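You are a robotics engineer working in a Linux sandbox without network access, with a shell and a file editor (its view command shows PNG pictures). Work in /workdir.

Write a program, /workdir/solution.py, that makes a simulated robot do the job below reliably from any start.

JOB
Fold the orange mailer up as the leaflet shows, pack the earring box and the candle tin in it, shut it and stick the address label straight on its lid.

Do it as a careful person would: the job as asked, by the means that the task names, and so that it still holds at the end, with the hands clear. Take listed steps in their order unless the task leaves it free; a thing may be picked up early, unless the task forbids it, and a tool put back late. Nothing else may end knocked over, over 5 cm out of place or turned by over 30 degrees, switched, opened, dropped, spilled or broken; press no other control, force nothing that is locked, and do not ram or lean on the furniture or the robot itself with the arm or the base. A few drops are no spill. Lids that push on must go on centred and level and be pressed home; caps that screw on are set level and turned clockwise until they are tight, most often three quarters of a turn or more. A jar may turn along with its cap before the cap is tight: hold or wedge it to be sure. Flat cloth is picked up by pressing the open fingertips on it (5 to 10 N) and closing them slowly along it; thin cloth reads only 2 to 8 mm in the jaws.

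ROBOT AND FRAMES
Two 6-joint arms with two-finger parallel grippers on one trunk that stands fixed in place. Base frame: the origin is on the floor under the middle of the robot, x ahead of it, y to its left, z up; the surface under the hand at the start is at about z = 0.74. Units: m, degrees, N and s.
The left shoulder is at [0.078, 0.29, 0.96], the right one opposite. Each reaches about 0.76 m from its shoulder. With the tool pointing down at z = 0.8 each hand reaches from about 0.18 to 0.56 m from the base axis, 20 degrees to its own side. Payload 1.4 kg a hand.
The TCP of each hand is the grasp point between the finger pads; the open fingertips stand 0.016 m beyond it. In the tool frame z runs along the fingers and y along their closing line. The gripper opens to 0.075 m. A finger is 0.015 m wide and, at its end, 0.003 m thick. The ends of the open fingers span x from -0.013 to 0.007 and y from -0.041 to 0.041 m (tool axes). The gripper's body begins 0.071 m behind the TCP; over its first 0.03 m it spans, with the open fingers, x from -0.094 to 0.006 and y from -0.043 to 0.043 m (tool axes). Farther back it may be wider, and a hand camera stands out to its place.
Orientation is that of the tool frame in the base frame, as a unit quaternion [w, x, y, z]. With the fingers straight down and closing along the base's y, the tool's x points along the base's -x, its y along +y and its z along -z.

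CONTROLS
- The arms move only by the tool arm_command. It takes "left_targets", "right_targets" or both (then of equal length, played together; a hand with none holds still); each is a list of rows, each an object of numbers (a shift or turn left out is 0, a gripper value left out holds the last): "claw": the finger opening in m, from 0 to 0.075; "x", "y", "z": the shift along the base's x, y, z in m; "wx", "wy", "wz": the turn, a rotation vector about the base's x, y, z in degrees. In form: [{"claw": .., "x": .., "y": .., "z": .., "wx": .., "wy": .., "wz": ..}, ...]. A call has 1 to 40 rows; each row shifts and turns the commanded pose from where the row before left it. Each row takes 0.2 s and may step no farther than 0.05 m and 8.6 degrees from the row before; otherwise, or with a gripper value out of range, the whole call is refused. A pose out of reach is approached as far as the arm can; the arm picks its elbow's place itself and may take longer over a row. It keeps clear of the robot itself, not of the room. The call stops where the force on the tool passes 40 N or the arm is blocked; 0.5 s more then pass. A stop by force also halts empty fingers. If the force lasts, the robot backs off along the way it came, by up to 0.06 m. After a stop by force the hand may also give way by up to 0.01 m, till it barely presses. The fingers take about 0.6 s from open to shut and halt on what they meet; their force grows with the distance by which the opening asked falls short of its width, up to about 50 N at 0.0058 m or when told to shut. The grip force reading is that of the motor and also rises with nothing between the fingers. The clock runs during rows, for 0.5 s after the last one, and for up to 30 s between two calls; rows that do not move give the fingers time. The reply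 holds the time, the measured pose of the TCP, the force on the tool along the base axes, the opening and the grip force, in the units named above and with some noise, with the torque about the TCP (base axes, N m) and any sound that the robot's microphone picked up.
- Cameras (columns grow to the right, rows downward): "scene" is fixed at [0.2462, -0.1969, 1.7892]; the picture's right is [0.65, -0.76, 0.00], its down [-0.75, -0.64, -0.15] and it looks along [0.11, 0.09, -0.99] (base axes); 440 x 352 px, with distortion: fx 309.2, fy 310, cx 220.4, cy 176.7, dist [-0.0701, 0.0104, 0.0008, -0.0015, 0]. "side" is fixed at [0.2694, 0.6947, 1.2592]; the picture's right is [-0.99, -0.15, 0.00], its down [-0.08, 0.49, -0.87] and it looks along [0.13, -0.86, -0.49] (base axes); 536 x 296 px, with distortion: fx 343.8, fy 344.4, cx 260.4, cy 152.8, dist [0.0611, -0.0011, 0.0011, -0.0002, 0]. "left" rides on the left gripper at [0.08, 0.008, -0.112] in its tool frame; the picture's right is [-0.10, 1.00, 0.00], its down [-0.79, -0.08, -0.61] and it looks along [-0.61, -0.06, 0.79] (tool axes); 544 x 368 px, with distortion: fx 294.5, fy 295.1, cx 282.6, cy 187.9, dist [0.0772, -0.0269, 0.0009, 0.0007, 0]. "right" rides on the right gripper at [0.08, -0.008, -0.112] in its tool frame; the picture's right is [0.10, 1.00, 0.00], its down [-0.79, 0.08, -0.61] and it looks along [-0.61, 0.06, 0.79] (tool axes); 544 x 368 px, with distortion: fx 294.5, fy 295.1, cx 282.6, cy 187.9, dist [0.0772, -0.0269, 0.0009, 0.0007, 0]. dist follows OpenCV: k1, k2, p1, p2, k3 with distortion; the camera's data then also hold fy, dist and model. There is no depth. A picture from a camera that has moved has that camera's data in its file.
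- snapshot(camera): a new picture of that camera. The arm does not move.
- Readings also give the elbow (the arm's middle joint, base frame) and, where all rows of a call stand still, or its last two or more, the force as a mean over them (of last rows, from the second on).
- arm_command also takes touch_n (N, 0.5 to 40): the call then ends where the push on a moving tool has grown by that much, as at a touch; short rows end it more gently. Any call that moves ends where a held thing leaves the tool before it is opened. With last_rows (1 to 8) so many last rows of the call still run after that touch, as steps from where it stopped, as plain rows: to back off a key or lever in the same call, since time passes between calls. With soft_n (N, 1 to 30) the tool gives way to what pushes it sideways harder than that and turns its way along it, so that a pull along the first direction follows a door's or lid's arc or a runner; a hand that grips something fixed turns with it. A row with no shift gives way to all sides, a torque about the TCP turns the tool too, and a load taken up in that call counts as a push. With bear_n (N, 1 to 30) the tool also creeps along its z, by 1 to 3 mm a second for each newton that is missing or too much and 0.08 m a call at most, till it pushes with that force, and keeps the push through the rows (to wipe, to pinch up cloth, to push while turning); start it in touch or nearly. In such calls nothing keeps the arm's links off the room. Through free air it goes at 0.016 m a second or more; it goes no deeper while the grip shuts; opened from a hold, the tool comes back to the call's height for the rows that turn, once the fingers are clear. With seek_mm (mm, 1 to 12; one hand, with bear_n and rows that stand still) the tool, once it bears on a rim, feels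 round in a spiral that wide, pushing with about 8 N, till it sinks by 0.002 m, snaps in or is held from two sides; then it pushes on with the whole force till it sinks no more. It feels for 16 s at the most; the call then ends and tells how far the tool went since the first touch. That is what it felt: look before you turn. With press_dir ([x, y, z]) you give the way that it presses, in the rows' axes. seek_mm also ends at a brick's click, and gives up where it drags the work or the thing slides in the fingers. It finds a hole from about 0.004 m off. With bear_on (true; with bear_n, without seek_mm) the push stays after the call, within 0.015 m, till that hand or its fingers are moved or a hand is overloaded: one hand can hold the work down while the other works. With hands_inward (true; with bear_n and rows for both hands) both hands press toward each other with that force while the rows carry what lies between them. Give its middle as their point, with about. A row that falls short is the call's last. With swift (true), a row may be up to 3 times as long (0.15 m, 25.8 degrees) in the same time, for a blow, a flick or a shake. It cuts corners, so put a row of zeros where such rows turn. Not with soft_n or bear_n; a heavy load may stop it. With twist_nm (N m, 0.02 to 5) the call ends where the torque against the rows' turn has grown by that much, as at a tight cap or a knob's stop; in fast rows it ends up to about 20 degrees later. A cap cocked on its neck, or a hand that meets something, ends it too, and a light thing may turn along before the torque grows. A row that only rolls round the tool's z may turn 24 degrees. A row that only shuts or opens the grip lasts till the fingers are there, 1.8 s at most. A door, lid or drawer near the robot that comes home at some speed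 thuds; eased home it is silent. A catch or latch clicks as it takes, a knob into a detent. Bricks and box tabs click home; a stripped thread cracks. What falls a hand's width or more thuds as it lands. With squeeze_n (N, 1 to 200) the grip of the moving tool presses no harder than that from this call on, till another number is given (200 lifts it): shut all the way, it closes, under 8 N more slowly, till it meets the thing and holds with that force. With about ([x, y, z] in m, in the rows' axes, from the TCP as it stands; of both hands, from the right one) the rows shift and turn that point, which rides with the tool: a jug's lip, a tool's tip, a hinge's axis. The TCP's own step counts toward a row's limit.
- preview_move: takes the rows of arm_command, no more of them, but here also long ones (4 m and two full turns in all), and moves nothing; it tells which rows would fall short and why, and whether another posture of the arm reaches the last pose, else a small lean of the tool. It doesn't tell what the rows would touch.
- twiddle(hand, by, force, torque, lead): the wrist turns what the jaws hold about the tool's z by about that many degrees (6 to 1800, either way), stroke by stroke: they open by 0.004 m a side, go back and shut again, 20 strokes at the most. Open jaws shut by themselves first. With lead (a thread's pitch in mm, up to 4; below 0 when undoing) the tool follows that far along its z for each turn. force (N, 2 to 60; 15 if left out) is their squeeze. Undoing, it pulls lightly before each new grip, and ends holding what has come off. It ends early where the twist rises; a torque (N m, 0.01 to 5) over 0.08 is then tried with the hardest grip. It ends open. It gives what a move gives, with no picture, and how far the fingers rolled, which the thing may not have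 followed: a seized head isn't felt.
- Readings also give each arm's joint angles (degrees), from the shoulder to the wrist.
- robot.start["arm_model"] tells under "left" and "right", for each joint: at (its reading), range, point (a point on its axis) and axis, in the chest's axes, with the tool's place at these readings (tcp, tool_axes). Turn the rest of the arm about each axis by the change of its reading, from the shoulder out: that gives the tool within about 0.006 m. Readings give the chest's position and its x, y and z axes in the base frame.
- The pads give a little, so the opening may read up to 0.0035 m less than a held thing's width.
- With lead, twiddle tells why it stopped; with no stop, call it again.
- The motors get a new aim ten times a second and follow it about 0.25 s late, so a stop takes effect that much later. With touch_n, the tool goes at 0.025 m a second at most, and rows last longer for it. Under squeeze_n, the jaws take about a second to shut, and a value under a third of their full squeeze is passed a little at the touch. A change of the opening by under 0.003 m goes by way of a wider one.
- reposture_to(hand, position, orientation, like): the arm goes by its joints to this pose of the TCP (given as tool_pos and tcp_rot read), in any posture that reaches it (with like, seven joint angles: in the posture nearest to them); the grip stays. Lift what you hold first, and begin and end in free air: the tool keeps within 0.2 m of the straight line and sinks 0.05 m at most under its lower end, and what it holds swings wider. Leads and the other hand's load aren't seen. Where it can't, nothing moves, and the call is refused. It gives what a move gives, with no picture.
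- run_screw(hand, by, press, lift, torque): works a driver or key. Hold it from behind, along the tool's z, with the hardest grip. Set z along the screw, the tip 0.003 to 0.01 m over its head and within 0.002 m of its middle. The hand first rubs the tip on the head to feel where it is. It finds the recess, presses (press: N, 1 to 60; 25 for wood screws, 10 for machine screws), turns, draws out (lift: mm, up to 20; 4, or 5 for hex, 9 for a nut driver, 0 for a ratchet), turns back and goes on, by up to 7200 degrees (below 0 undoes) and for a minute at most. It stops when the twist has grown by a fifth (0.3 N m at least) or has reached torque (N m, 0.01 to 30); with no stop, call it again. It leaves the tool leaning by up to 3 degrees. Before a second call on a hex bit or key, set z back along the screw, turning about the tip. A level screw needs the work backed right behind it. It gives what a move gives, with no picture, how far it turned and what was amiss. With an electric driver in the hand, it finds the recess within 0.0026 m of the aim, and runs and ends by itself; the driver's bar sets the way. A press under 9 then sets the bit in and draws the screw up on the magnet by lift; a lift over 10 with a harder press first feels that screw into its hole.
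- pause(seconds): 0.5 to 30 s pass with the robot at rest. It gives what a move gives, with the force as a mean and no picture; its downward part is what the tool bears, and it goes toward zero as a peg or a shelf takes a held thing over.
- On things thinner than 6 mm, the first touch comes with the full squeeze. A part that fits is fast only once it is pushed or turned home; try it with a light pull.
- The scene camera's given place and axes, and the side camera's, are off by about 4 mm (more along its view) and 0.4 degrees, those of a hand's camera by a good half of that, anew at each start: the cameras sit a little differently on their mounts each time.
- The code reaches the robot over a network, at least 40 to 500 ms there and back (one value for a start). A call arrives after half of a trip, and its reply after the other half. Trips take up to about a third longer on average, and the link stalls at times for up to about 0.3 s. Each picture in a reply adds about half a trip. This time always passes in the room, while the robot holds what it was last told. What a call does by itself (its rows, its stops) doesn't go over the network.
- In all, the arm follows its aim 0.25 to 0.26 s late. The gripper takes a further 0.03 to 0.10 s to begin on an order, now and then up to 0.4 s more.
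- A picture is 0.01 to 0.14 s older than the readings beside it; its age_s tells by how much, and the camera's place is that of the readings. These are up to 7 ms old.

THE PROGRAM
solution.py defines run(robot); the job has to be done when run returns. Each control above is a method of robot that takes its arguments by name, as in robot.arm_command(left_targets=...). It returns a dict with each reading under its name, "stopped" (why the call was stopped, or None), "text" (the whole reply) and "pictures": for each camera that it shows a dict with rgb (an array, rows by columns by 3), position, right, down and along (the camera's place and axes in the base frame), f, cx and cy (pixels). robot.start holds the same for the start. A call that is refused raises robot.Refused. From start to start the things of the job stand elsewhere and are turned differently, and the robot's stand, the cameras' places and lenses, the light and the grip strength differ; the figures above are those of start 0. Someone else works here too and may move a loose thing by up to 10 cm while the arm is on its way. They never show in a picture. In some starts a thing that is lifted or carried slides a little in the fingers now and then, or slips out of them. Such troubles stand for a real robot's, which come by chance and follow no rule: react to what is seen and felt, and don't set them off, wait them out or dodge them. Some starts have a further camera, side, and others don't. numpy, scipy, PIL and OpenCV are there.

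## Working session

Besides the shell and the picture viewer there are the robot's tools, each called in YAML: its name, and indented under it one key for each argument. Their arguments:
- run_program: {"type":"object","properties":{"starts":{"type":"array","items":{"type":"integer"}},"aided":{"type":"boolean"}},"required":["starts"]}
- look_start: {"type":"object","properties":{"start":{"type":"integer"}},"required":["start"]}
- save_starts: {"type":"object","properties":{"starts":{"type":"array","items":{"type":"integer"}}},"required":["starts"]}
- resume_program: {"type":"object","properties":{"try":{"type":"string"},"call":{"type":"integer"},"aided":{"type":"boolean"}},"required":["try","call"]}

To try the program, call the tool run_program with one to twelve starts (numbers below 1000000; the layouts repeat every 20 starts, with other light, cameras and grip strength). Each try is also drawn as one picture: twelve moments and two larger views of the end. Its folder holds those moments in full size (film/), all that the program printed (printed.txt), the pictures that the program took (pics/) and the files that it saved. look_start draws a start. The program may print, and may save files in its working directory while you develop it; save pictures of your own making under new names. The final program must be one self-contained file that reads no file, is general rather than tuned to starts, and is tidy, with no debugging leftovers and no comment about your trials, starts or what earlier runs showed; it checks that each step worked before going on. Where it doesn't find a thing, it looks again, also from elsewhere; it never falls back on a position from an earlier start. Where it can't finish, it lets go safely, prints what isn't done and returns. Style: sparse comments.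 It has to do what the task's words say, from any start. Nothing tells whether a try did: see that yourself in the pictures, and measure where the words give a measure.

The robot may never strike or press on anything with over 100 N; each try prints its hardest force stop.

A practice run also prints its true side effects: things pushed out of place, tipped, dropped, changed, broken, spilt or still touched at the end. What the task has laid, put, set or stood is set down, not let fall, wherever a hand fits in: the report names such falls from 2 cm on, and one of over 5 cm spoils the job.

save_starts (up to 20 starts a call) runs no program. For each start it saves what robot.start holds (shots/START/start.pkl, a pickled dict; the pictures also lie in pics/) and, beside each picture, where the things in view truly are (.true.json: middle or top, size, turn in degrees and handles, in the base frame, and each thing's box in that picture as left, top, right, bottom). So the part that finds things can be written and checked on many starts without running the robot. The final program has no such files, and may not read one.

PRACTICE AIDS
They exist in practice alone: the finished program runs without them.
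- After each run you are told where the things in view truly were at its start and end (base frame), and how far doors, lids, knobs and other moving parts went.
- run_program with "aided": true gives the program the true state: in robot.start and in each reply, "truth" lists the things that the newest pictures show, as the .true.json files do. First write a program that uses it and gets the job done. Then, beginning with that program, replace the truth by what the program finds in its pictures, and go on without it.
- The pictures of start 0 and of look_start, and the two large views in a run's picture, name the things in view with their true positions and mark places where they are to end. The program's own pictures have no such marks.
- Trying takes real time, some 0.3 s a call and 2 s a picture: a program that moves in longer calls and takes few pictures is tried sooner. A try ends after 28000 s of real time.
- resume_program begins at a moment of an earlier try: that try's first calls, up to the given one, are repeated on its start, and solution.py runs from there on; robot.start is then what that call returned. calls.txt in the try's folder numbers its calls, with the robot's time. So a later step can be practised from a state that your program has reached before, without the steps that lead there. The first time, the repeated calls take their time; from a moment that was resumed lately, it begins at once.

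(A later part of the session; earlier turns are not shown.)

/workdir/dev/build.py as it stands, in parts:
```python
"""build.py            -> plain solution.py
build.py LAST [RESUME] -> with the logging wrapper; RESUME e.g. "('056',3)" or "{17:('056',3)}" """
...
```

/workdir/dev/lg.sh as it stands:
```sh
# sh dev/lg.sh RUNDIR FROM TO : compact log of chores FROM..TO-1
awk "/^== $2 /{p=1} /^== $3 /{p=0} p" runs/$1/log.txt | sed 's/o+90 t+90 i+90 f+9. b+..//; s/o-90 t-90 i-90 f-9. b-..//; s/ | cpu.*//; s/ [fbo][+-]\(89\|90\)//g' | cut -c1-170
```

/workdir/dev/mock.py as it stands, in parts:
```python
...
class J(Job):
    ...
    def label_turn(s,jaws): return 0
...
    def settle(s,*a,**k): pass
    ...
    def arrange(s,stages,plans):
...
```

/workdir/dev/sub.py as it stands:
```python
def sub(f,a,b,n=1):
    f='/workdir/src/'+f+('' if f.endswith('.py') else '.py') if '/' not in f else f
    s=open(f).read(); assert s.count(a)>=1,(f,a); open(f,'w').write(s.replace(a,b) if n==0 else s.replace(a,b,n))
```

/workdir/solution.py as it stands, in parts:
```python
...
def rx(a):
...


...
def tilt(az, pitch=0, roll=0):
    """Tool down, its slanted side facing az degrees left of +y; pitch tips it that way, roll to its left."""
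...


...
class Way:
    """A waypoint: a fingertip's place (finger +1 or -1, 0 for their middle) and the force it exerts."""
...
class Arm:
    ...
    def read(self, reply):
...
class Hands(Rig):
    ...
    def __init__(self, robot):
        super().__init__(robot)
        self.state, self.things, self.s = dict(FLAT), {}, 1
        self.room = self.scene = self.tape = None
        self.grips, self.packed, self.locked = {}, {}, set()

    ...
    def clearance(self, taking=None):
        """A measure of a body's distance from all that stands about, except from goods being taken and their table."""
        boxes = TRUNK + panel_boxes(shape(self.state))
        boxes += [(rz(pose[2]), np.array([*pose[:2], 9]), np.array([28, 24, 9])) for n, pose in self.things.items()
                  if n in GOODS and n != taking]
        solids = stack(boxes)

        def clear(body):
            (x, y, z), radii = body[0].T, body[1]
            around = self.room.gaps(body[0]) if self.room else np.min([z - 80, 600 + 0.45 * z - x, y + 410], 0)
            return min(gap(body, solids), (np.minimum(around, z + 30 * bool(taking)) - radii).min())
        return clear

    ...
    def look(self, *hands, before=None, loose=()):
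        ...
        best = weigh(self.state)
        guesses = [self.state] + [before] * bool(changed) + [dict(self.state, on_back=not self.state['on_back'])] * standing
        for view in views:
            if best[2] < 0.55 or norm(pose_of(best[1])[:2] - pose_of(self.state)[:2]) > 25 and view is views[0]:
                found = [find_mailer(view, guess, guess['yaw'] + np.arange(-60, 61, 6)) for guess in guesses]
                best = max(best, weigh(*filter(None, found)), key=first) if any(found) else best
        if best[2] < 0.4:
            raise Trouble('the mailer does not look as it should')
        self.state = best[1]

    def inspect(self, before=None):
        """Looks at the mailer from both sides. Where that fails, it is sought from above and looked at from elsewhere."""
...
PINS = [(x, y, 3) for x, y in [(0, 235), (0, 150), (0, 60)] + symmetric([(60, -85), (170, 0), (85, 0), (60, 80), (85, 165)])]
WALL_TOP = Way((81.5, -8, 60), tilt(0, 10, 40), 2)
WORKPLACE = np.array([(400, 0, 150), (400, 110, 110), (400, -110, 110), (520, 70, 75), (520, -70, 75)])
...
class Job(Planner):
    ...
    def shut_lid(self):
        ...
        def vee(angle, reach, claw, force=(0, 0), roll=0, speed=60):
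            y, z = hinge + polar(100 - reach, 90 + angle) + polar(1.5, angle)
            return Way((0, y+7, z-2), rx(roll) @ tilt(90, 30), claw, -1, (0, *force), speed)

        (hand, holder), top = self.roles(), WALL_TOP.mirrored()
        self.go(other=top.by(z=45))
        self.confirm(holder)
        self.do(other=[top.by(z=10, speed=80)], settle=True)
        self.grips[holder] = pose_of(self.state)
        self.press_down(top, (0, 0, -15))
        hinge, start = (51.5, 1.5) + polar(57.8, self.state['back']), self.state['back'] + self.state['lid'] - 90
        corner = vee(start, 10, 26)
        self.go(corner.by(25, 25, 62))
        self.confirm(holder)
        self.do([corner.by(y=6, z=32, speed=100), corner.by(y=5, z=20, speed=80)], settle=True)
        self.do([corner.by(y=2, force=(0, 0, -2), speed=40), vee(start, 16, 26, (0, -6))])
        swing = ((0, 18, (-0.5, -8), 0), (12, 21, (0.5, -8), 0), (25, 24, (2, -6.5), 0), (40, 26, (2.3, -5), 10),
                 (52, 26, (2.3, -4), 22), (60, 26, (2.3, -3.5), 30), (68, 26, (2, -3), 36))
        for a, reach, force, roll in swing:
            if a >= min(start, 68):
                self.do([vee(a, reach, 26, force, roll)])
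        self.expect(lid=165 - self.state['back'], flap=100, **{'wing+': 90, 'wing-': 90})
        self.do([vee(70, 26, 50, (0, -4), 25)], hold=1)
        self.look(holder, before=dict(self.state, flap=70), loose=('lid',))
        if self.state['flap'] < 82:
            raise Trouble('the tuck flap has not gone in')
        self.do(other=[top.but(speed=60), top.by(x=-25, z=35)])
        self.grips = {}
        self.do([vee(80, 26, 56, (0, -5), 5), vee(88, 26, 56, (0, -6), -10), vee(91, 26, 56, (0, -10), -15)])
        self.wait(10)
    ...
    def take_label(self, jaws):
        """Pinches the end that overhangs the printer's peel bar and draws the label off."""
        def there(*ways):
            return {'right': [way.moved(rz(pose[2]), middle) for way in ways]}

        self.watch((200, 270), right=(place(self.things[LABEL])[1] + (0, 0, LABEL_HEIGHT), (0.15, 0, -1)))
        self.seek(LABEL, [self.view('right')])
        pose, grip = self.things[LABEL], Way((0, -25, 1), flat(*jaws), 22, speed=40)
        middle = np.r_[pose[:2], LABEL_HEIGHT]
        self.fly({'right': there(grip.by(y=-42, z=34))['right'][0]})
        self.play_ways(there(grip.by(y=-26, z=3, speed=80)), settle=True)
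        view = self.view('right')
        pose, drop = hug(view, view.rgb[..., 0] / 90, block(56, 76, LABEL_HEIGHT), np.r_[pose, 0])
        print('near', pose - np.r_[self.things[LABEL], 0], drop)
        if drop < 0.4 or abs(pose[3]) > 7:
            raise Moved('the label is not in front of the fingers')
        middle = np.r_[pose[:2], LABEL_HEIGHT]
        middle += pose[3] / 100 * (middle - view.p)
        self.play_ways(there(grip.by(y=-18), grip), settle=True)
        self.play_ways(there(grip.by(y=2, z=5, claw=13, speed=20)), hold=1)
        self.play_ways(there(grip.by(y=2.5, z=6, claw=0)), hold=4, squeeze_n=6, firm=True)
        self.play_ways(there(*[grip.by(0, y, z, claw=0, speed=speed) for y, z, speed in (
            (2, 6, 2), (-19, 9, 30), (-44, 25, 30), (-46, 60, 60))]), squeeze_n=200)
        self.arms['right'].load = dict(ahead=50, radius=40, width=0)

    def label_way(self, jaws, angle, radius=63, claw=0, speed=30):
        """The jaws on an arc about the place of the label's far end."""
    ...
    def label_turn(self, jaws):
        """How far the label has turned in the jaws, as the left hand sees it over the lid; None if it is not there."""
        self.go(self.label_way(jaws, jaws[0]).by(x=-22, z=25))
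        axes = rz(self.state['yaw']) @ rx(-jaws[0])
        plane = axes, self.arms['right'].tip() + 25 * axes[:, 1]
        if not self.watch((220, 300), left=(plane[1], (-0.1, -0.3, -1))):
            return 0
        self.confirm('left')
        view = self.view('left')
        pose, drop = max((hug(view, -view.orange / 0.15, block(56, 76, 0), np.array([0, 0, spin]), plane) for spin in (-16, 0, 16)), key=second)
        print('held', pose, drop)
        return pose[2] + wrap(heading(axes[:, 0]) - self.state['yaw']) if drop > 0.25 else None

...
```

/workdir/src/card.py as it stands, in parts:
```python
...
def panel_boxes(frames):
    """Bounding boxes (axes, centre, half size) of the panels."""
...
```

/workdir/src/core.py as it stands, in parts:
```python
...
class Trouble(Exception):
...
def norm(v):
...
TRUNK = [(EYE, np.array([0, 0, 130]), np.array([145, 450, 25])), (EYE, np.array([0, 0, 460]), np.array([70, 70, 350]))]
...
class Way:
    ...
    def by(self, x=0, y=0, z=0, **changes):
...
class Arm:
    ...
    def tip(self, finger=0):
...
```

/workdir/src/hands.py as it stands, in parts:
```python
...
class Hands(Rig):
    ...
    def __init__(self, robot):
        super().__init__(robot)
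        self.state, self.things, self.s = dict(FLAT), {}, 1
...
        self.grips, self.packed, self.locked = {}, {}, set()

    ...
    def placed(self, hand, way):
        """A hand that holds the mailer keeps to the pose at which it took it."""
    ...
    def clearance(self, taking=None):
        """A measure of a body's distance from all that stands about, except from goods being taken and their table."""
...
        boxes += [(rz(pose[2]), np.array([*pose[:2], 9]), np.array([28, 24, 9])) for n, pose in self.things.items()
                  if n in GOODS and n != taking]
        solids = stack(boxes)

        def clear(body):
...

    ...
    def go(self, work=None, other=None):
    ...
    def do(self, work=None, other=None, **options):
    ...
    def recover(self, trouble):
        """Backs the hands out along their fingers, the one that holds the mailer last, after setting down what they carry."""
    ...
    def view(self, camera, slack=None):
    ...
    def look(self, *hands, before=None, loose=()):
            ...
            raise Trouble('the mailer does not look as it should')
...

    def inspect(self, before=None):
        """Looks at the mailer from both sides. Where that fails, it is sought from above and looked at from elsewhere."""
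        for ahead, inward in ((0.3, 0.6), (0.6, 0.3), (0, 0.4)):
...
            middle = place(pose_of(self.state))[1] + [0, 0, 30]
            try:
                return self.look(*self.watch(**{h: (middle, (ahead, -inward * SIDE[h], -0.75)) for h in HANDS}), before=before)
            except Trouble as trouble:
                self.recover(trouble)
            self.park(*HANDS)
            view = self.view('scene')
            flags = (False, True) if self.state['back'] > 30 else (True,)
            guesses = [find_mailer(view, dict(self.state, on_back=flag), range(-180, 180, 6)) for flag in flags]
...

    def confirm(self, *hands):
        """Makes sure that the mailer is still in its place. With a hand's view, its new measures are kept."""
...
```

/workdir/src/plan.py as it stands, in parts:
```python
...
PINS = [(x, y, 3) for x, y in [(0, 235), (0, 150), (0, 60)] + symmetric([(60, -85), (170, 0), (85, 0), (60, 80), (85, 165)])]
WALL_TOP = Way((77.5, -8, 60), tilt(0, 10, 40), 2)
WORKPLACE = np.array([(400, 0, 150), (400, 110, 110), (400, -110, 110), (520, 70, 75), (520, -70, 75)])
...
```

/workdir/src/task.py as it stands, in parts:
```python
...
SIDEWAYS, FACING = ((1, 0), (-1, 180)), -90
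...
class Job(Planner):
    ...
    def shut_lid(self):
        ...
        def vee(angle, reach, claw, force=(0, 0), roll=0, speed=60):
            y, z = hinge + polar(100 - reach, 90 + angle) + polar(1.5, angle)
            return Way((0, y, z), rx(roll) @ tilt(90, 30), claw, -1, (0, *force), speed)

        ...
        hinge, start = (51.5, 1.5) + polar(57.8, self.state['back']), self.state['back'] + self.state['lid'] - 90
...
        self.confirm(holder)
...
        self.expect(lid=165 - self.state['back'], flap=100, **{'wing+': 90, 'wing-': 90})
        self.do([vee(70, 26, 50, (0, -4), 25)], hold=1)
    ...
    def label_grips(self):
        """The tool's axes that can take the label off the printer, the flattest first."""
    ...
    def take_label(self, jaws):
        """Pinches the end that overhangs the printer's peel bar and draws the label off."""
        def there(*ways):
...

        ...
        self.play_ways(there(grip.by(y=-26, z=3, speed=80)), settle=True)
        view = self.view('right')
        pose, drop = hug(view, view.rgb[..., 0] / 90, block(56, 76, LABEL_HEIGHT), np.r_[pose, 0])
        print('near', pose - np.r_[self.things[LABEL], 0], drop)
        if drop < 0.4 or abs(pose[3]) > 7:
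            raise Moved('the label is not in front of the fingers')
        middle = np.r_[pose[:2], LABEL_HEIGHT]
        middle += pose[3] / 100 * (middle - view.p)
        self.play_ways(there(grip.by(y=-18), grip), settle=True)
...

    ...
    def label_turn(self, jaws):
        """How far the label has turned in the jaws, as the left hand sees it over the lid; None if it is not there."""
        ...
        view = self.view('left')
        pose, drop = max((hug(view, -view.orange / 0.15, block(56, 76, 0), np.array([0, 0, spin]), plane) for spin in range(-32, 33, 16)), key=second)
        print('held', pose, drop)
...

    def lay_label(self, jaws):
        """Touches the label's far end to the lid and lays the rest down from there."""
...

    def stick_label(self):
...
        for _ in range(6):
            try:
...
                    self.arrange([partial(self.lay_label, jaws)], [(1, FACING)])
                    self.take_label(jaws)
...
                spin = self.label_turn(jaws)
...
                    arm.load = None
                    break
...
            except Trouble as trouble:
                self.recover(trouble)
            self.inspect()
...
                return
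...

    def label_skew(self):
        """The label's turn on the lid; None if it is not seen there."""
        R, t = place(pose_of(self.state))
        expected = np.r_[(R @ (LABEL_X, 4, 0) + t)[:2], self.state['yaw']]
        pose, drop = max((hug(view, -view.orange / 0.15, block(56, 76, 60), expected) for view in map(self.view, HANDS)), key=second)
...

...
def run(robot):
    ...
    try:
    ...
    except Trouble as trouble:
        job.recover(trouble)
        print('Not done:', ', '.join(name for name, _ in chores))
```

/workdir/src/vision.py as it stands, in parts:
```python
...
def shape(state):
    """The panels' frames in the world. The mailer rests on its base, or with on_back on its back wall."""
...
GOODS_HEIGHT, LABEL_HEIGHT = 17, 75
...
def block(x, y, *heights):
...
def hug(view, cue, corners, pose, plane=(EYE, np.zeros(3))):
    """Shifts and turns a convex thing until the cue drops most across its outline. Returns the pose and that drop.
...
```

```bash
cd /workdir; sh dev/lg.sh 076_start26 15 16 | tail -n +12 | cut -c1-200; python dev/build.py 15 "('074',15)"; python - <<'E'
s=open('solution.py').read()
s=s.replace("return Way((0, y, z), rx(roll) @ tilt(90, 30)","return Way((0, y+7, z-2), rx(roll) @ tilt(90, 30)").replace("WALL_TOP = Way((77.5,","WALL_TOP = Way((81.5,")
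open('solution.py','w').write(s)
E
```

```text
  LOOK 534 r (401 17 -61)  F92 B84 T70  w+102  w-92 | true (3 1 -0) F90 B85 T70 t+93 i+86 w+102 w-92
    537 r(74 -8 70) e(-0 -1 -1) F(-0 0 0) o1.8 | (3 1 -0) 
    538 r(74 -8 60) e(1 0 0) F(1 0 14) o1.4 | (3 1 -0) b+91
  LOOK 541 r (400 17 -61)  F93 B84 T71  w+101  w-92 | true (3 1 -0) F90 B85 T70 b+91 t+93 i+86 w+102 w-92
    544 l(-0 66 170) e(-0 0 -1) F(0 0 3) o26.6 | (3 1 -0) T87
    545 l(-0 61 144) e(1 22 12)r(4 -1 2) F(-2 2 13) o27.1 | (3 1 -0) L-13 T114
    546 l(0 52 143) e(1 25 15)r(5 -2 1) F(-1 3 11) o27.1 | (3 1 -0) L-10 T112
    547 l(0 36 139) e(1 32 21)r(6 -2 2) F(-4 1 12) o27.1 | (3 1 -0) L-4 T107
    548 l(-0 20 131) e(1 42 29)r(8 -3 3) F(-4 1 14) o27.2 | (3 1 -0) L-2
    549 l(-0 4 119) e(1 42 41)r(9 -4 4) F(-5 1 15) o27.1 | (3 1 -0) L7
    550 l(0 -7 108) e(3 41 49)r(10 -4 5) F(-7 -1 15) o27.1 | (3 2 -0) L13 T116
    551 l(-0 -13 99) e(3 34 53)r(10 -4 5) F(-7 -4 17) o27.0 | (3 2 -0) L22
    552 l(0 -18 90) e(3 14 24)r(6 -2 2) F(1 -2 4) o26.7 | (8 21 -13) L41 T109
    553 l(0 -19 88) e(-17 -2 -17)r(-1 4 0) F(0 -1 -2) o49.7 | (8 21 -13) L20
  LOOK 555 r (420 23 -74)  F89 B84 L93 T79  w+90  w-90 | true (4 2 -0) F90 L20 t+94 i+86 w+102 t-94 i-86
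  TROUBLE 555 the tuck flap has not gone in
  LOOK 564 l r (430 30 -82)  F89 B85 L16 T72  w+103  w-93 | true (2 3 0) F90 B85 L16 T72 t+93 w+102 t-94 i-86 w-92
  SHOVE 564 (430 30 -82) (400 20 -60)
    565 l(-77 -60 165) e(0 -2 -1) F(-0 -1 -1) o74.4 | (2 3 0) L16 T71
  LOOK 568 (440 28 -87)  F89 B85 L16 T72  w+103  w-93 | true (-3 3 0) L17 T72 t+93 i+86 w+102 t-94 i-86 w-92
    569 r(74 -8 72) e(0 -1 -4) F(1 0 0) o1.8 l(-74 -8 72) e(-1 -1 -1) F(0 1 1) o2.4 | (1 13 -5)
  LOOK 570 (440 28 -87)  F89 B84 L17 T72  w+103  w-93 | true (-3 3 0) F90 t+93 i+86 w+102 t-94 i-86 w-92
    571 r(74 -8 60) e(-2 2 2) F(0 -1 7) o1.5 l(-74 -8 60) e(0 -1 1) F(-0 -0 6) o2.2 | (1 14 -5) t-94 i-86
    572 r(77 -11 60) e(-4 -1 2)r(0 1 1) F(-0 -3 6) o1.5 l(-59 -66 60) e(0 -3 1) F(-0 4 4) o2.2 | (1 -20 16) 
    573 r(74 -8 110) e(-4 -2 0)r(1 2 1) F(0 -0 -2) o1.7 l(-74 -8 110) e(-2 -2 1) F(-0 -0 -3) o2.5 | (-1 12 -6) 
    574 l(-97 -13 145) e(-0 -1 2) F(2 1 -0) o2.5 | (-1 12 -6) 
    575 r(90 -29 138) e(-0 -1 -4) F(0 1 -1) o1.7 | (-1 12 -6) 
  LOOK 581 l r (408 28 -66)  F90 B85 L16 T73  w+103  w-93 | true (2 2 -0) L17 T72 t+93 i+86 w+102 t-94 i-86 w-92
  AT 581 (408 28 -66) s -1 leeway 13
  LOOK 584 r (408 29 -66)  F92 B85 L16 T74  w+103  w-92 | true (3 1 0) F90 B85 L17 T72 t+93 i+86 w+102 w-92
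    587 r(73 -8 70) e(0 2 -1) F(0 1 0) o2.7 | (3 1 0) 
    588 r(73 -8 60) e(1 1 -0) F(1 3 15) o1.8 | (3 1 0) b+91
  LOOK 591 r (408 28 -66)  F92 B86 L16 T73  w+102  w-95 | true (2 1 0) F90 B85 L17 T72 b+91 t+94 i+85 w+102 w-92
    594 l(-0 38 170) e(-0 -0 -2) F(-1 -1 -0) o26.4 | (2 1 0) 
    595 l(-0 34 144) e(-2 -10 -8)r(-2 1 -0) F(0 -1 4) o26.7 | (2 1 0) L32 T108
    596 l(0 34 139) e(-3 -13 -9)r(-2 1 -1) F(2 -1 5) o25.8 | (2 1 0) L36 T115
    597 l(0 19 131) e(-2 -1 -4) F(2 -0 4) o26.1 | (2 1 0) L39
    598 l(0 3 119) e(-3 2 -1) F(3 1 4) o26.1 | (2 1 0) L50
    599 l(0 -8 108) e(-2 2 -0) F(3 -0 2) o25.9 | (2 1 0) L61
    600 l(-0 -14 99) e(-2 0 -0) F(1 -0 3) o26.2 | (2 1 0) L68
    601 l(-0 -19 90) e(-2 1 1) F(1 -0 3) o26.2 | (2 1 0) L75 w+110
    602 l(0 -20 88) e(-1 7 6)r(2 -1 1) F(0 -0 2) o50.3 | (2 1 0) F85 L70 T93 w+106
  LOOK 604 r (408 29 -66)  F84 B86 L70 T94  w+90  w-90 | true (3 1 0) F85 L70 T93 t+94 i+85 w+106 t-93 w-92
    605 r(99 -8 95) e(-0 1 1) F(-0 -0 -1) o2.4 | (3 1 0) w+102
    606 l(-0 -25 61) e(-4 4 -1) F(-3 -3 8) o56.3 | (0 -2 0) L96 T83
    608 l(0 -25 120) e(-2 4 1) F(-2 -1 -1) o56.5 | (0 -2 0) L93 T85
  LOOK 613 l r (404 30 -66)  F85 B87 L97 T79  w+90  w-90 | true (3 1 0) L93 T85 t+94 i+85 w+102 t-93 i-86 w-92
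END 613 1178.7
2313 lines
```

resume_program:
  try: "074_start26"
  call: 514
  aided: true

```text
start 26: the program ran to its end; ended at 1100 s after 51 calls; force stops 0; side effects: none; picture: runs/077_start26/film.png
truly, at the start (base frame, m): orange mailer middle [0.348, 0.02, 0.741], turned -101.0 degrees; earring box middle [0.346, 0.303, 0.748], turned 72.0 degrees; orange mailer inside top [0.351, 0.02, 0.743], turned -101.0 degrees; candle tin middle [0.46, 0.278, 0.748], turned 61.0 degrees; address label middle [0.534, -0.235, 0.815], turned -52.0 degrees; orange mailer right front ear middle [0.251, -0.066, 0.741], turned to -0.0 degrees (shut 90.0, open 0.0); orange mailer left inner wall middle [0.38, 0.194, 0.741], turned to -0.0 degrees (shut 90.0, open 0.0); orange mailer left wall top middle [0.374, 0.163, 0.741], turned to -0.0 degrees (shut 90.0, open 0.0); orange mailer right outer wall middle [0.327, -0.09, 0.741], turned to -0.0 degrees (shut 90.0, open 0.0); orange mailer front wall middle [0.269, 0.035, 0.741], turned to 0.0 degrees (shut 90.0, open 0.0); orange mailer left outer wall middle [0.368, 0.131, 0.741], turned to -0.0 degrees (shut 90.0, open 0.0); orange mailer left front ear middle [0.289, 0.135, 0.741], turned to -0.0 degrees (shut 90.0, open 0.0); orange mailer right wall top middle [0.321, -0.122, 0.741], turned to -0.0 degrees (shut 90.0, open 0.0); orange mailer right inner wall middle [0.315, -0.153, 0.741], turned to -0.0 degrees (shut 90.0, open 0.0); orange mailer right back ear middle [0.406, -0.095, 0.741], turned to 0.0 degrees (shut 90.0, open 0.0); orange mailer left back ear middle [0.444, 0.106, 0.741], turned to 0.0 degrees (shut 90.0, open 0.0)
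truly, at the end (base frame, m): orange mailer middle [0.406, 0.017, 0.741], turned -61.0 degrees; earring box middle [0.417, -0.012, 0.751], turned 29.0 degrees; address label middle [0.534, -0.235, 0.815], turned -52.0 degrees; orange mailer left wall top middle [0.366, 0.087, 0.799], turned to 93.7 degrees (shut 90.0, open 0.0); orange mailer right wall top middle [0.445, -0.053, 0.799], turned to 92.7 degrees (shut 90.0, open 0.0); orange mailer left lid wing middle [0.375, 0.082, 0.779], turned to 92.2 degrees (shut 90.0, open 0.0); orange mailer right front ear middle [0.418, -0.068, 0.771], turned to 89.4 degrees (shut 90.0, open 0.0); orange mailer left back ear middle [0.394, 0.102, 0.771], turned to 89.4 degrees (shut 90.0, open 0.0); orange mailer left outer wall middle [0.365, 0.09, 0.771], turned to 89.5 degrees (shut 90.0, open 0.0); orange mailer left inner wall middle [0.368, 0.084, 0.771], turned to 85.6 degrees (shut 90.0, open 0.0); orange mailer lid middle [0.411, 0.02, 0.8], turned to 93.6 degrees (shut 90.0, open 0.0); orange mailer right lid wing middle [0.443, -0.039, 0.779], turned to 102.4 degrees (shut 90.0, open 0.0); orange mailer left front ear middle [0.339, 0.072, 0.771], turned to 89.4 degrees (shut 90.0, open 0.0); orange mailer tuck flap middle [0.365, -0.006, 0.775], turned to 84.8 degrees (shut 90.0, open 0.0); orange mailer right inner wall middle [0.443, -0.05, 0.771], turned to 86.6 degrees (shut 90.0, open 0.0); orange mailer right outer wall middle [0.446, -0.056, 0.771], turned to 89.5 degrees (shut 90.0, open 0.0)
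truly, parts that move: orange mailer right front ear turns from 90 (shut) to 0 (open) degrees: -0 at the start, -0 to 90.1 on the way, 89.4 at the end; orange mailer left inner wall turns from 90 (shut) to 0 (open) degrees: -0 at the start, -0 to 85.6 on the way, 85.6 at the end; orange mailer left wall top turns from 90 (shut) to 0 (open) degrees: -0 at the start, -0 to 93.7 on the way, 93.7 at the end; orange mailer right outer wall turns from 90 (shut) to 0 (open) degrees: -0 at the start, -0 to 90.5 on the way, 89.5 at the end; orange mailer front wall turns from 90 (shut) to 0 (open) degrees: 0 at the start, 0 to 90 on the way, 85.5 at the end; orange mailer left outer wall turns from 90 (shut) to 0 (open) degrees: -0 at the start, -0 to 89.5 on the way, 89.5 at the end; orange mailer left front ear turns from 90 (shut) to 0 (open) degrees: -0 at the start, -0 to 89.4 on the way, 89.4 at the end; orange mailer right wall top turns from 90 (shut) to 0 (open) degrees: -0 at the start, -0 to 93.2 on the way, 92.7 at the end
reached the end
```

```bash
cd /workdir; sh dev/lg.sh 077_start26 15 16 | tail -n +12 | cut -c1-200
```

```text
  LOOK 533 r (402 17 -61)  F93 B84 T70  w+103  w-93 | true (3 1 1) F90 B85 T70 t+93 i+86 w+102 w-92
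    536 r(82 -8 70) e(-1 -2 -2) F(1 -0 1) o2.0 | (3 1 1) 
    537 r(82 -8 60) e(-1 -3 -0) F(4 3 16) o0.9 | (3 1 1) b+91 t+93 i+86
  LOOK 540 r (402 17 -61)  F93 B84 T71  w+103  w-93 | true (3 1 1) F90 B85 T70 b+91 t+93 i+86 w+102 w-92
    543 l(0 80 166) e(-1 -1 0) F(-2 -0 3) o26.7 | (3 1 -0) T87
    544 l(-0 74 140) e(-1 3 15) F(-4 0 17) o26.6 | (3 1 -0) T116
    545 l(0 66 139) e(-1 -6 13) F(-3 -1 11) o26.8 | (3 1 -0) L11
    546 l(-0 49 135) e(-2 -12 5)r(-2 -0 -0) F(-0 -1 13) o25.1 | (3 1 -0) L22
    547 l(-0 34 127) e(-2 -6 6)r(-2 -0 -1) F(-1 -2 10) o26.3 | (3 1 -0) L30
    548 l(-0 18 115) e(-1 -8 5)r(-2 -0 -1) F(-2 -4 10) o26.3 | (3 1 -0) L46
    549 l(0 7 104) e(-1 -13 -5)r(-3 1 -2) F(-1 -5 8) o26.1 | (3 1 -0) L67
  ! 550 stopped in row 1 (left hand): the held thing left the tool; the commanded pose is now the measured one
  ! 551 stopped in row 2 (left hand): the held thing left the tool; the commanded pose is now the measured one
  ! 552 stopped in row 1 (left hand): the held thing left the tool; the commanded pose is now the measured one
    552 l(-0 1 95) e(1 -15 -7)r(-3 1 -2) F(-1 -2 1) o26.3 | (2 4 -0) L76 T111
    553 l(-0 -4 86) e(-1 -10 -9)r(-2 1 -2) F(0 -4 4) o26.3 | (2 4 -0) L85
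    554 l(-0 -5 84) e(-2 2 -5) F(2 0 0) o49.4 | (2 4 -0) F87 L80 T94
  LOOK 556 r (404 18 -60)  F89 B86 L81 T93  w+90  w-90 | true (3 2 -1) F87 L80 T94 t+93 i+86 w+102 t-94 w-92
    557 r(106 -11 95) e(2 2 -2) F(-0 -0 -2) o1.8 | (3 2 -1) 
    558 l(0 -10 57) e(-3 7 3) F(-3 -1 13) o55.5 | (2 1 -1) L97 T82
    560 l(-0 -25 120) e(-2 4 -4) F(-1 1 -1) o55.9 | (2 1 -1) L94 T85
  LOOK 565 l r (403 20 -61)  F89 B86 L97 T79  w+90  w-90 | true (4 1 -0) L94 T85 t+93 i+87 w+102 t-94 i-86 w-92
END 565 1099.0
```

```bash
cd /workdir; cat > /tmp/e.py <<'E'
import sys; sys.path.insert(0,'dev')
from sub import sub
sub('task','''        corner = vee(start, 10, 26)
        self.go(corner.by(25, 25, 62))
        self.confirm(holder)
        self.do([corner.by(y=6, z=32, speed=100), corner.by(y=5, z=20, speed=80)], settle=True)
        self.do([corner.by(y=2, force=(0, 0, -2), speed=40), vee(start, 16, 26, (0, -6))])
        swing = ((0, 18, (-0.5, -8), 0), (12, 21, (0.5, -8), 0), (25, 24, (2, -6.5), 0), (40, 26, (2.3, -5), 10),
                 (52, 26, (2.3, -4), 22), (60, 26, (2.3, -3.5), 30), (68, 26, (2, -3), 36))
        for a, reach, force, roll in swing:
            if a >= min(start, 68):
                self.do([vee(a, reach, 26, force, roll)])
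''','''        corner = vee(start, 10, 36).by(y=11)
        self.go(corner.by(25, 20, 62))
        self.confirm(holder)
        self.do([corner.by(y=2, z=38, speed=100), corner.by(y=1, z=26, speed=80)], settle=True)
        self.do([corner.by(z=1, force=(0, 0, -2), speed=40), corner.by(y=-2, z=-3, force=(0, 0, -5), speed=40)])
        swing = ((0, 16, (-0.5, -7), 0), (12, 20, (0.5, -7.5), 0), (25, 23, (2, -6.5), 0), (40, 26, (2.3, -5), 10),
                 (52, 26, (2.3, -4.2), 22), (60, 26, (2.3, -3.7), 30), (68, 26, (2, -3.2), 36))
        for way in [vee(a, reach, 26, force, roll) for a, reach, force, roll in swing if a >= min(start, 68)]:
            self.do([way])
            if self.tape is None and norm(self.arms[hand].tip(-self.s) - self.placed(hand, way).tip) > 28:
                raise Trouble('the lid does not follow the fingers')
''')
sub('hands','self.room = self.scene = self.tape = None','self.room = self.scene = self.tape = self.doubt = None')
sub('hands','''        boxes = TRUNK + panel_boxes(shape(self.state))
''','''        boxes = TRUNK + [box for state in (self.state, self.doubt) if state for box in panel_boxes(shape(state))]
''')
sub('hands','''        self.state = best[1]

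''','''        self.state, self.doubt = best[1], None

''')
sub('hands','''        for ahead, inward in ((0.3, 0.6), (0.6, 0.3), (0, 0.4)):
''','''        for ahead, inward in ((0.3, 0.6), (0.6, 0.3), (0, 0.4)):
            self.doubt = before
''')
sub('task','''            except Trouble as trouble:
                self.recover(trouble)
                if isinstance(trouble, Moved):
                    tries += 0.6''','''            except Trouble as trouble:
                self.doubt = before
                self.recover(trouble)
                if isinstance(trouble, Moved):
                    tries += 0.6''')
s=open('src/task.py').read()
a=s.index('    def stick_label(self):'); b=s.index('    def label_skew(self):')
s=s[:a]+'''    def stick_label(self):
        jaws, arm, taken, released = self.label_grips()[0], self.arms['right'], False, False
        for _ in range(6):
            try:
                if not taken:
                    self.arrange([partial(self.lay_label, jaws)], [(1, FACING)])
                    self.take_label(jaws)
                taken, arm.load = True, dict(ahead=50, radius=40, width=0)
                spin = self.label_turn(jaws)
                if spin is None and released:
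                    arm.load = None
                    break
                self.lay_label((*jaws[:2], jaws[2] - spin * (abs(spin) > 6)) if spin else jaws)
            except Trouble as trouble:
                self.recover(trouble)
            self.inspect()
            released = taken and not arm.load
            if released and (skew := self.label_skew()) is not None:
                if abs(skew) > 8:
                    raise Trouble('the label lies askew')
                return
        raise Trouble('the label is not seen on the lid')

'''+s[b:]
open('src/task.py','w').write(s)
sub('task','''        """The label's turn on the lid; None if it is not seen there."""
        self.inspect()
''','''        """The label's turn on the lid; None if it is not seen there."""
''')
sub('task','''        self.arms['right'].load = dict(ahead=50, radius=40, width=0)

''','''        view = self.view('right')
        left, drop = hug(view, view.rgb[..., 0] / 90, block(56, 76, LABEL_HEIGHT), pose)
        print('left', left - pose, drop)
        if drop > 0.6 and norm((left - pose)[:2]) < 8:
            raise Trouble('the label is still on the printer')

''')
sub('task','for spin in (-16, 0, 16))','for spin in range(-32, 33, 16))')
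sub('task','''        job.recover(trouble)
        print('Not done:\'''','''        job.recover(trouble)
        print('Not done:\'''')
sub('/workdir/dev/mock.py',"def take_label(s,jaws): s.arms['right'].load=dict(ahead=50,radius=40,width=0)","def take_label(s,jaws): pass")
E
python /tmp/e.py; grep -n "def expect" -A6 src/hands.py; OMP_NUM_THREADS=1 python dev/mock.py 6 14 2>&1 | cut -c1-200; python dev/build.py 19 "('074',15)"
```

```text
127:    def expect(self, **angles):
128-        """Notes the creases' new angles; a name that ends in _ means the working hand's side."""
129-        self.state = {**self.state, **{self.crease(n): a for n, a in angles.items()}}
130-        if self.tape is not None:
131-            self.tape.append({'card': shape(self.state)})
132-
133-    def crease(self, name):
FAIL shutting the lid the lid does not follow the fingers
6 front 207 pps30 30 30 s25 s24 s22 23 30 30 27 p27 ps30 30 s30 s19  | t 734 calls 324 pics 104 cpu 19 bad 0
FAIL shutting the lid the lid does not follow the fingers
14 front 258 s30 30 30 s24 23 s30 25 30 30 30 p30 p29 30 24 s18  | t 649 calls 272 pics 90 cpu 14 bad 0
2318 lines
```

```bash
cd /workdir; wc -l src/*.py; grep -n "does not follow" -B45 -A40 src/task.py
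```

```text
    59 src/card.py
   486 src/core.py
   337 src/hands.py
   308 src/plan.py
   590 src/task.py
   455 src/vision.py
  2235 total
305-            way = np.clip(e - 8, -4, 62)
306-            x, y = polar(39, -e) + polar(np.interp(e - way, (0, 50, 95), (8, 6, 1)), 90 - e)
307-            y += np.interp(e, (0, 20, 80, 135), (rest, 47, 47, 58)) if push else rest
308-            return Way((72 + x, y, 112), lean(-way, *polar(55, -way)), 2, 0, (*polar(push, -90 - e), 0), 80)
309-
310-        hold = self.hold_front(36)
311-        rest, start = 51.5 + 115 / np.tan(np.radians(self.state['back'] + self.state['lid'] / 2)), self.angle('wing_') - 22
312-        self.go(crank(start).by(28, 10, 14))
313-        self.do([crank(start)], settle=True)
314-        push = 5.5
315-        for e in (0, 20, 40, 60, 80, 100, 120, 140, 160):
316-            if e > start + 12:
317-                self.do([crank(e - 10, push * (e > 0)), crank(e, push)])
318-                push = np.clip(0.92 * self.needed(crank(e, push)), 4, 8) if e > start + 32 else push
319-        if self.s > 0:
320-            # this wing has to lean in far enough to prop the tuck flap while the lid is shut
321-            self.do([crank(166, push + 1), crank(172, push + 2)])
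322-        self.wait(15)
323-        self.do([crank(130), crank(100), crank(70), crank(70).but(tip=(135, -25, 130), speed=150)])
324-        self.expect(wing_=101 + 2 * self.s, back=85)
325-        self.leave_front(*hold)
326-
327-    def shut_lid(self):
328-        """Swings the lid down with its corner in the V of the open fingers, which keeps the flap bent in."""
329-        def vee(angle, reach, claw, force=(0, 0), roll=0, speed=60):
330-            y, z = hinge + polar(100 - reach, 90 + angle) + polar(1.5, angle)
331-            return Way((0, y, z), rx(roll) @ tilt(90, 30), claw, -1, (0, *force), speed)
332-
333-        (hand, holder), top = self.roles(), WALL_TOP.mirrored()
334-        self.go(other=top.by(z=45))
335-        self.confirm(holder)
336-        self.do(other=[top.by(z=10, speed=80)], settle=True)
337-        self.grips[holder] = pose_of(self.state)
338-        self.press_down(top, (0, 0, -15))
339-        hinge, start = (51.5, 1.5) + polar(57.8, self.state['back']), self.state['back'] + self.state['lid'] - 90
340-        corner = vee(start, 10, 36).by(y=11)
341-        self.go(corner.by(25, 20, 62))
342-        self.confirm(holder)
343-        self.do([corner.by(y=2, z=38, speed=100), corner.by(y=1, z=26, speed=80)], settle=True)
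344-        self.do([corner.by(z=1, force=(0, 0, -2), speed=40), corner.by(y=-2, z=-3, force=(0, 0, -5), speed=40)])
345-        swing = ((0, 16, (-0.5, -7), 0), (12, 20, (0.5, -7.5), 0), (25, 23, (2, -6.5), 0), (40, 26, (2.3, -5), 10),
346-                 (52, 26, (2.3, -4.2), 22), (60, 26, (2.3, -3.7), 30), (68, 26, (2, -3.2), 36))
347-        for way in [vee(a, reach, 26, force, roll) for a, reach, force, roll in swing if a >= min(start, 68)]:
348-            self.do([way])
349-            if self.tape is None and norm(self.arms[hand].tip(-self.s) - self.placed(hand, way).tip) > 28:
350:                raise Trouble('the lid does not follow the fingers')
351-        self.expect(lid=165 - self.state['back'], flap=100, **{'wing+': 90, 'wing-': 90})
352-        self.do([vee(70, 26, 50, (0, -4), 25)], hold=1)
353-        self.look(holder, before=dict(self.state, flap=70), loose=('lid',))
354-        if self.state['flap'] < 82:
355-            raise Trouble('the tuck flap has not gone in')
356-        self.do(other=[top.but(speed=60), top.by(x=-25, z=35)])
357-        self.grips = {}
358-        self.do([vee(80, 26, 56, (0, -5), 5), vee(88, 26, 56, (0, -6), -10), vee(91, 26, 56, (0, -10), -15)])
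359-        self.wait(10)
360-        self.do([vee(88, 26, 56, roll=-15), vee(88, 26, 56, roll=-15).but(tip=(0, -25, 120))])
361-        self.expect(lid=178 - self.state['back'], flap=90)
362-
363-    def square_up(self):
364-        """Squeezes front and back wall upright, so that the flap binds, and holds the lid down while its crease sets."""
365-        press, push = Way((-22, -15, 60), tilt(-90, 35), 2), Way((42, -56, 44), tilt(20, 42), 2)
366-        self.go(push.by(y=-35, z=22), press.by(x=-15, z=50))
367-        self.confirm()
368-        self.do([push.by(y=-18, speed=80)], [press.by(z=24, speed=80)], settle=True)
369-        self.press_down(press, (0, 0, -16))
370-        self.do([push.but(speed=25)])
371-        self.do([push.by(y=2, force=(0, 6.5, 0), speed=30)], [press.by(y=-4, force=(0, -7.5, -16), speed=30)], hold=8)
372-        self.do([push.by(y=-6, speed=50), push.by(y=-35, z=22)], [press.by(y=-4, force=(0, -1, -14), speed=50)])
373-        self.wait(30)
374-        self.do(other=[press.by(y=-4, speed=60), press.by(y=-4, z=45, speed=100)])
375-        self.expect(front=89, back=90, lid=91, flap=88)
376-
377-    def lid_gap(self):
378-        """How far the lid's front stands up over the walls, from the outline that a hand sees from low beside the mailer."""
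379-        (R, t), gaps = place(pose_of(self.state)), []
380-        for hand in HANDS:
381-            if self.watch((300, 400), **{hand: (t + (0, 0, 60), R @ (SIDE[hand], 0, -0.3))}):
382-                view = self.view(hand)
383-                shut = dict(self.state, lid=181 - self.state['back'])
384-                axes, origin = place(pose_of(fit([view], shut, dict(x=8, y=8, yaw=4, front=3), (14, 9, 5, 3, 2))[0]))
385-                columns = np.array([[(72 * SIDE[hand], y, z) for z in np.arange(56, 100, 0.25)] for y in (-40, 40)])
386-                front, rear = np.cumprod(view.at(view.vote, view.project(columns @ axes.T + origin), 0) > 0, 1).sum(1) / 4
387-                print('gap', hand, front, rear, ((view.p - t) @ R).round())
388-                if 3 < rear < 20:
389-                    gaps.append(front - rear)
390-                if gaps and gaps[-1] < 2:
```

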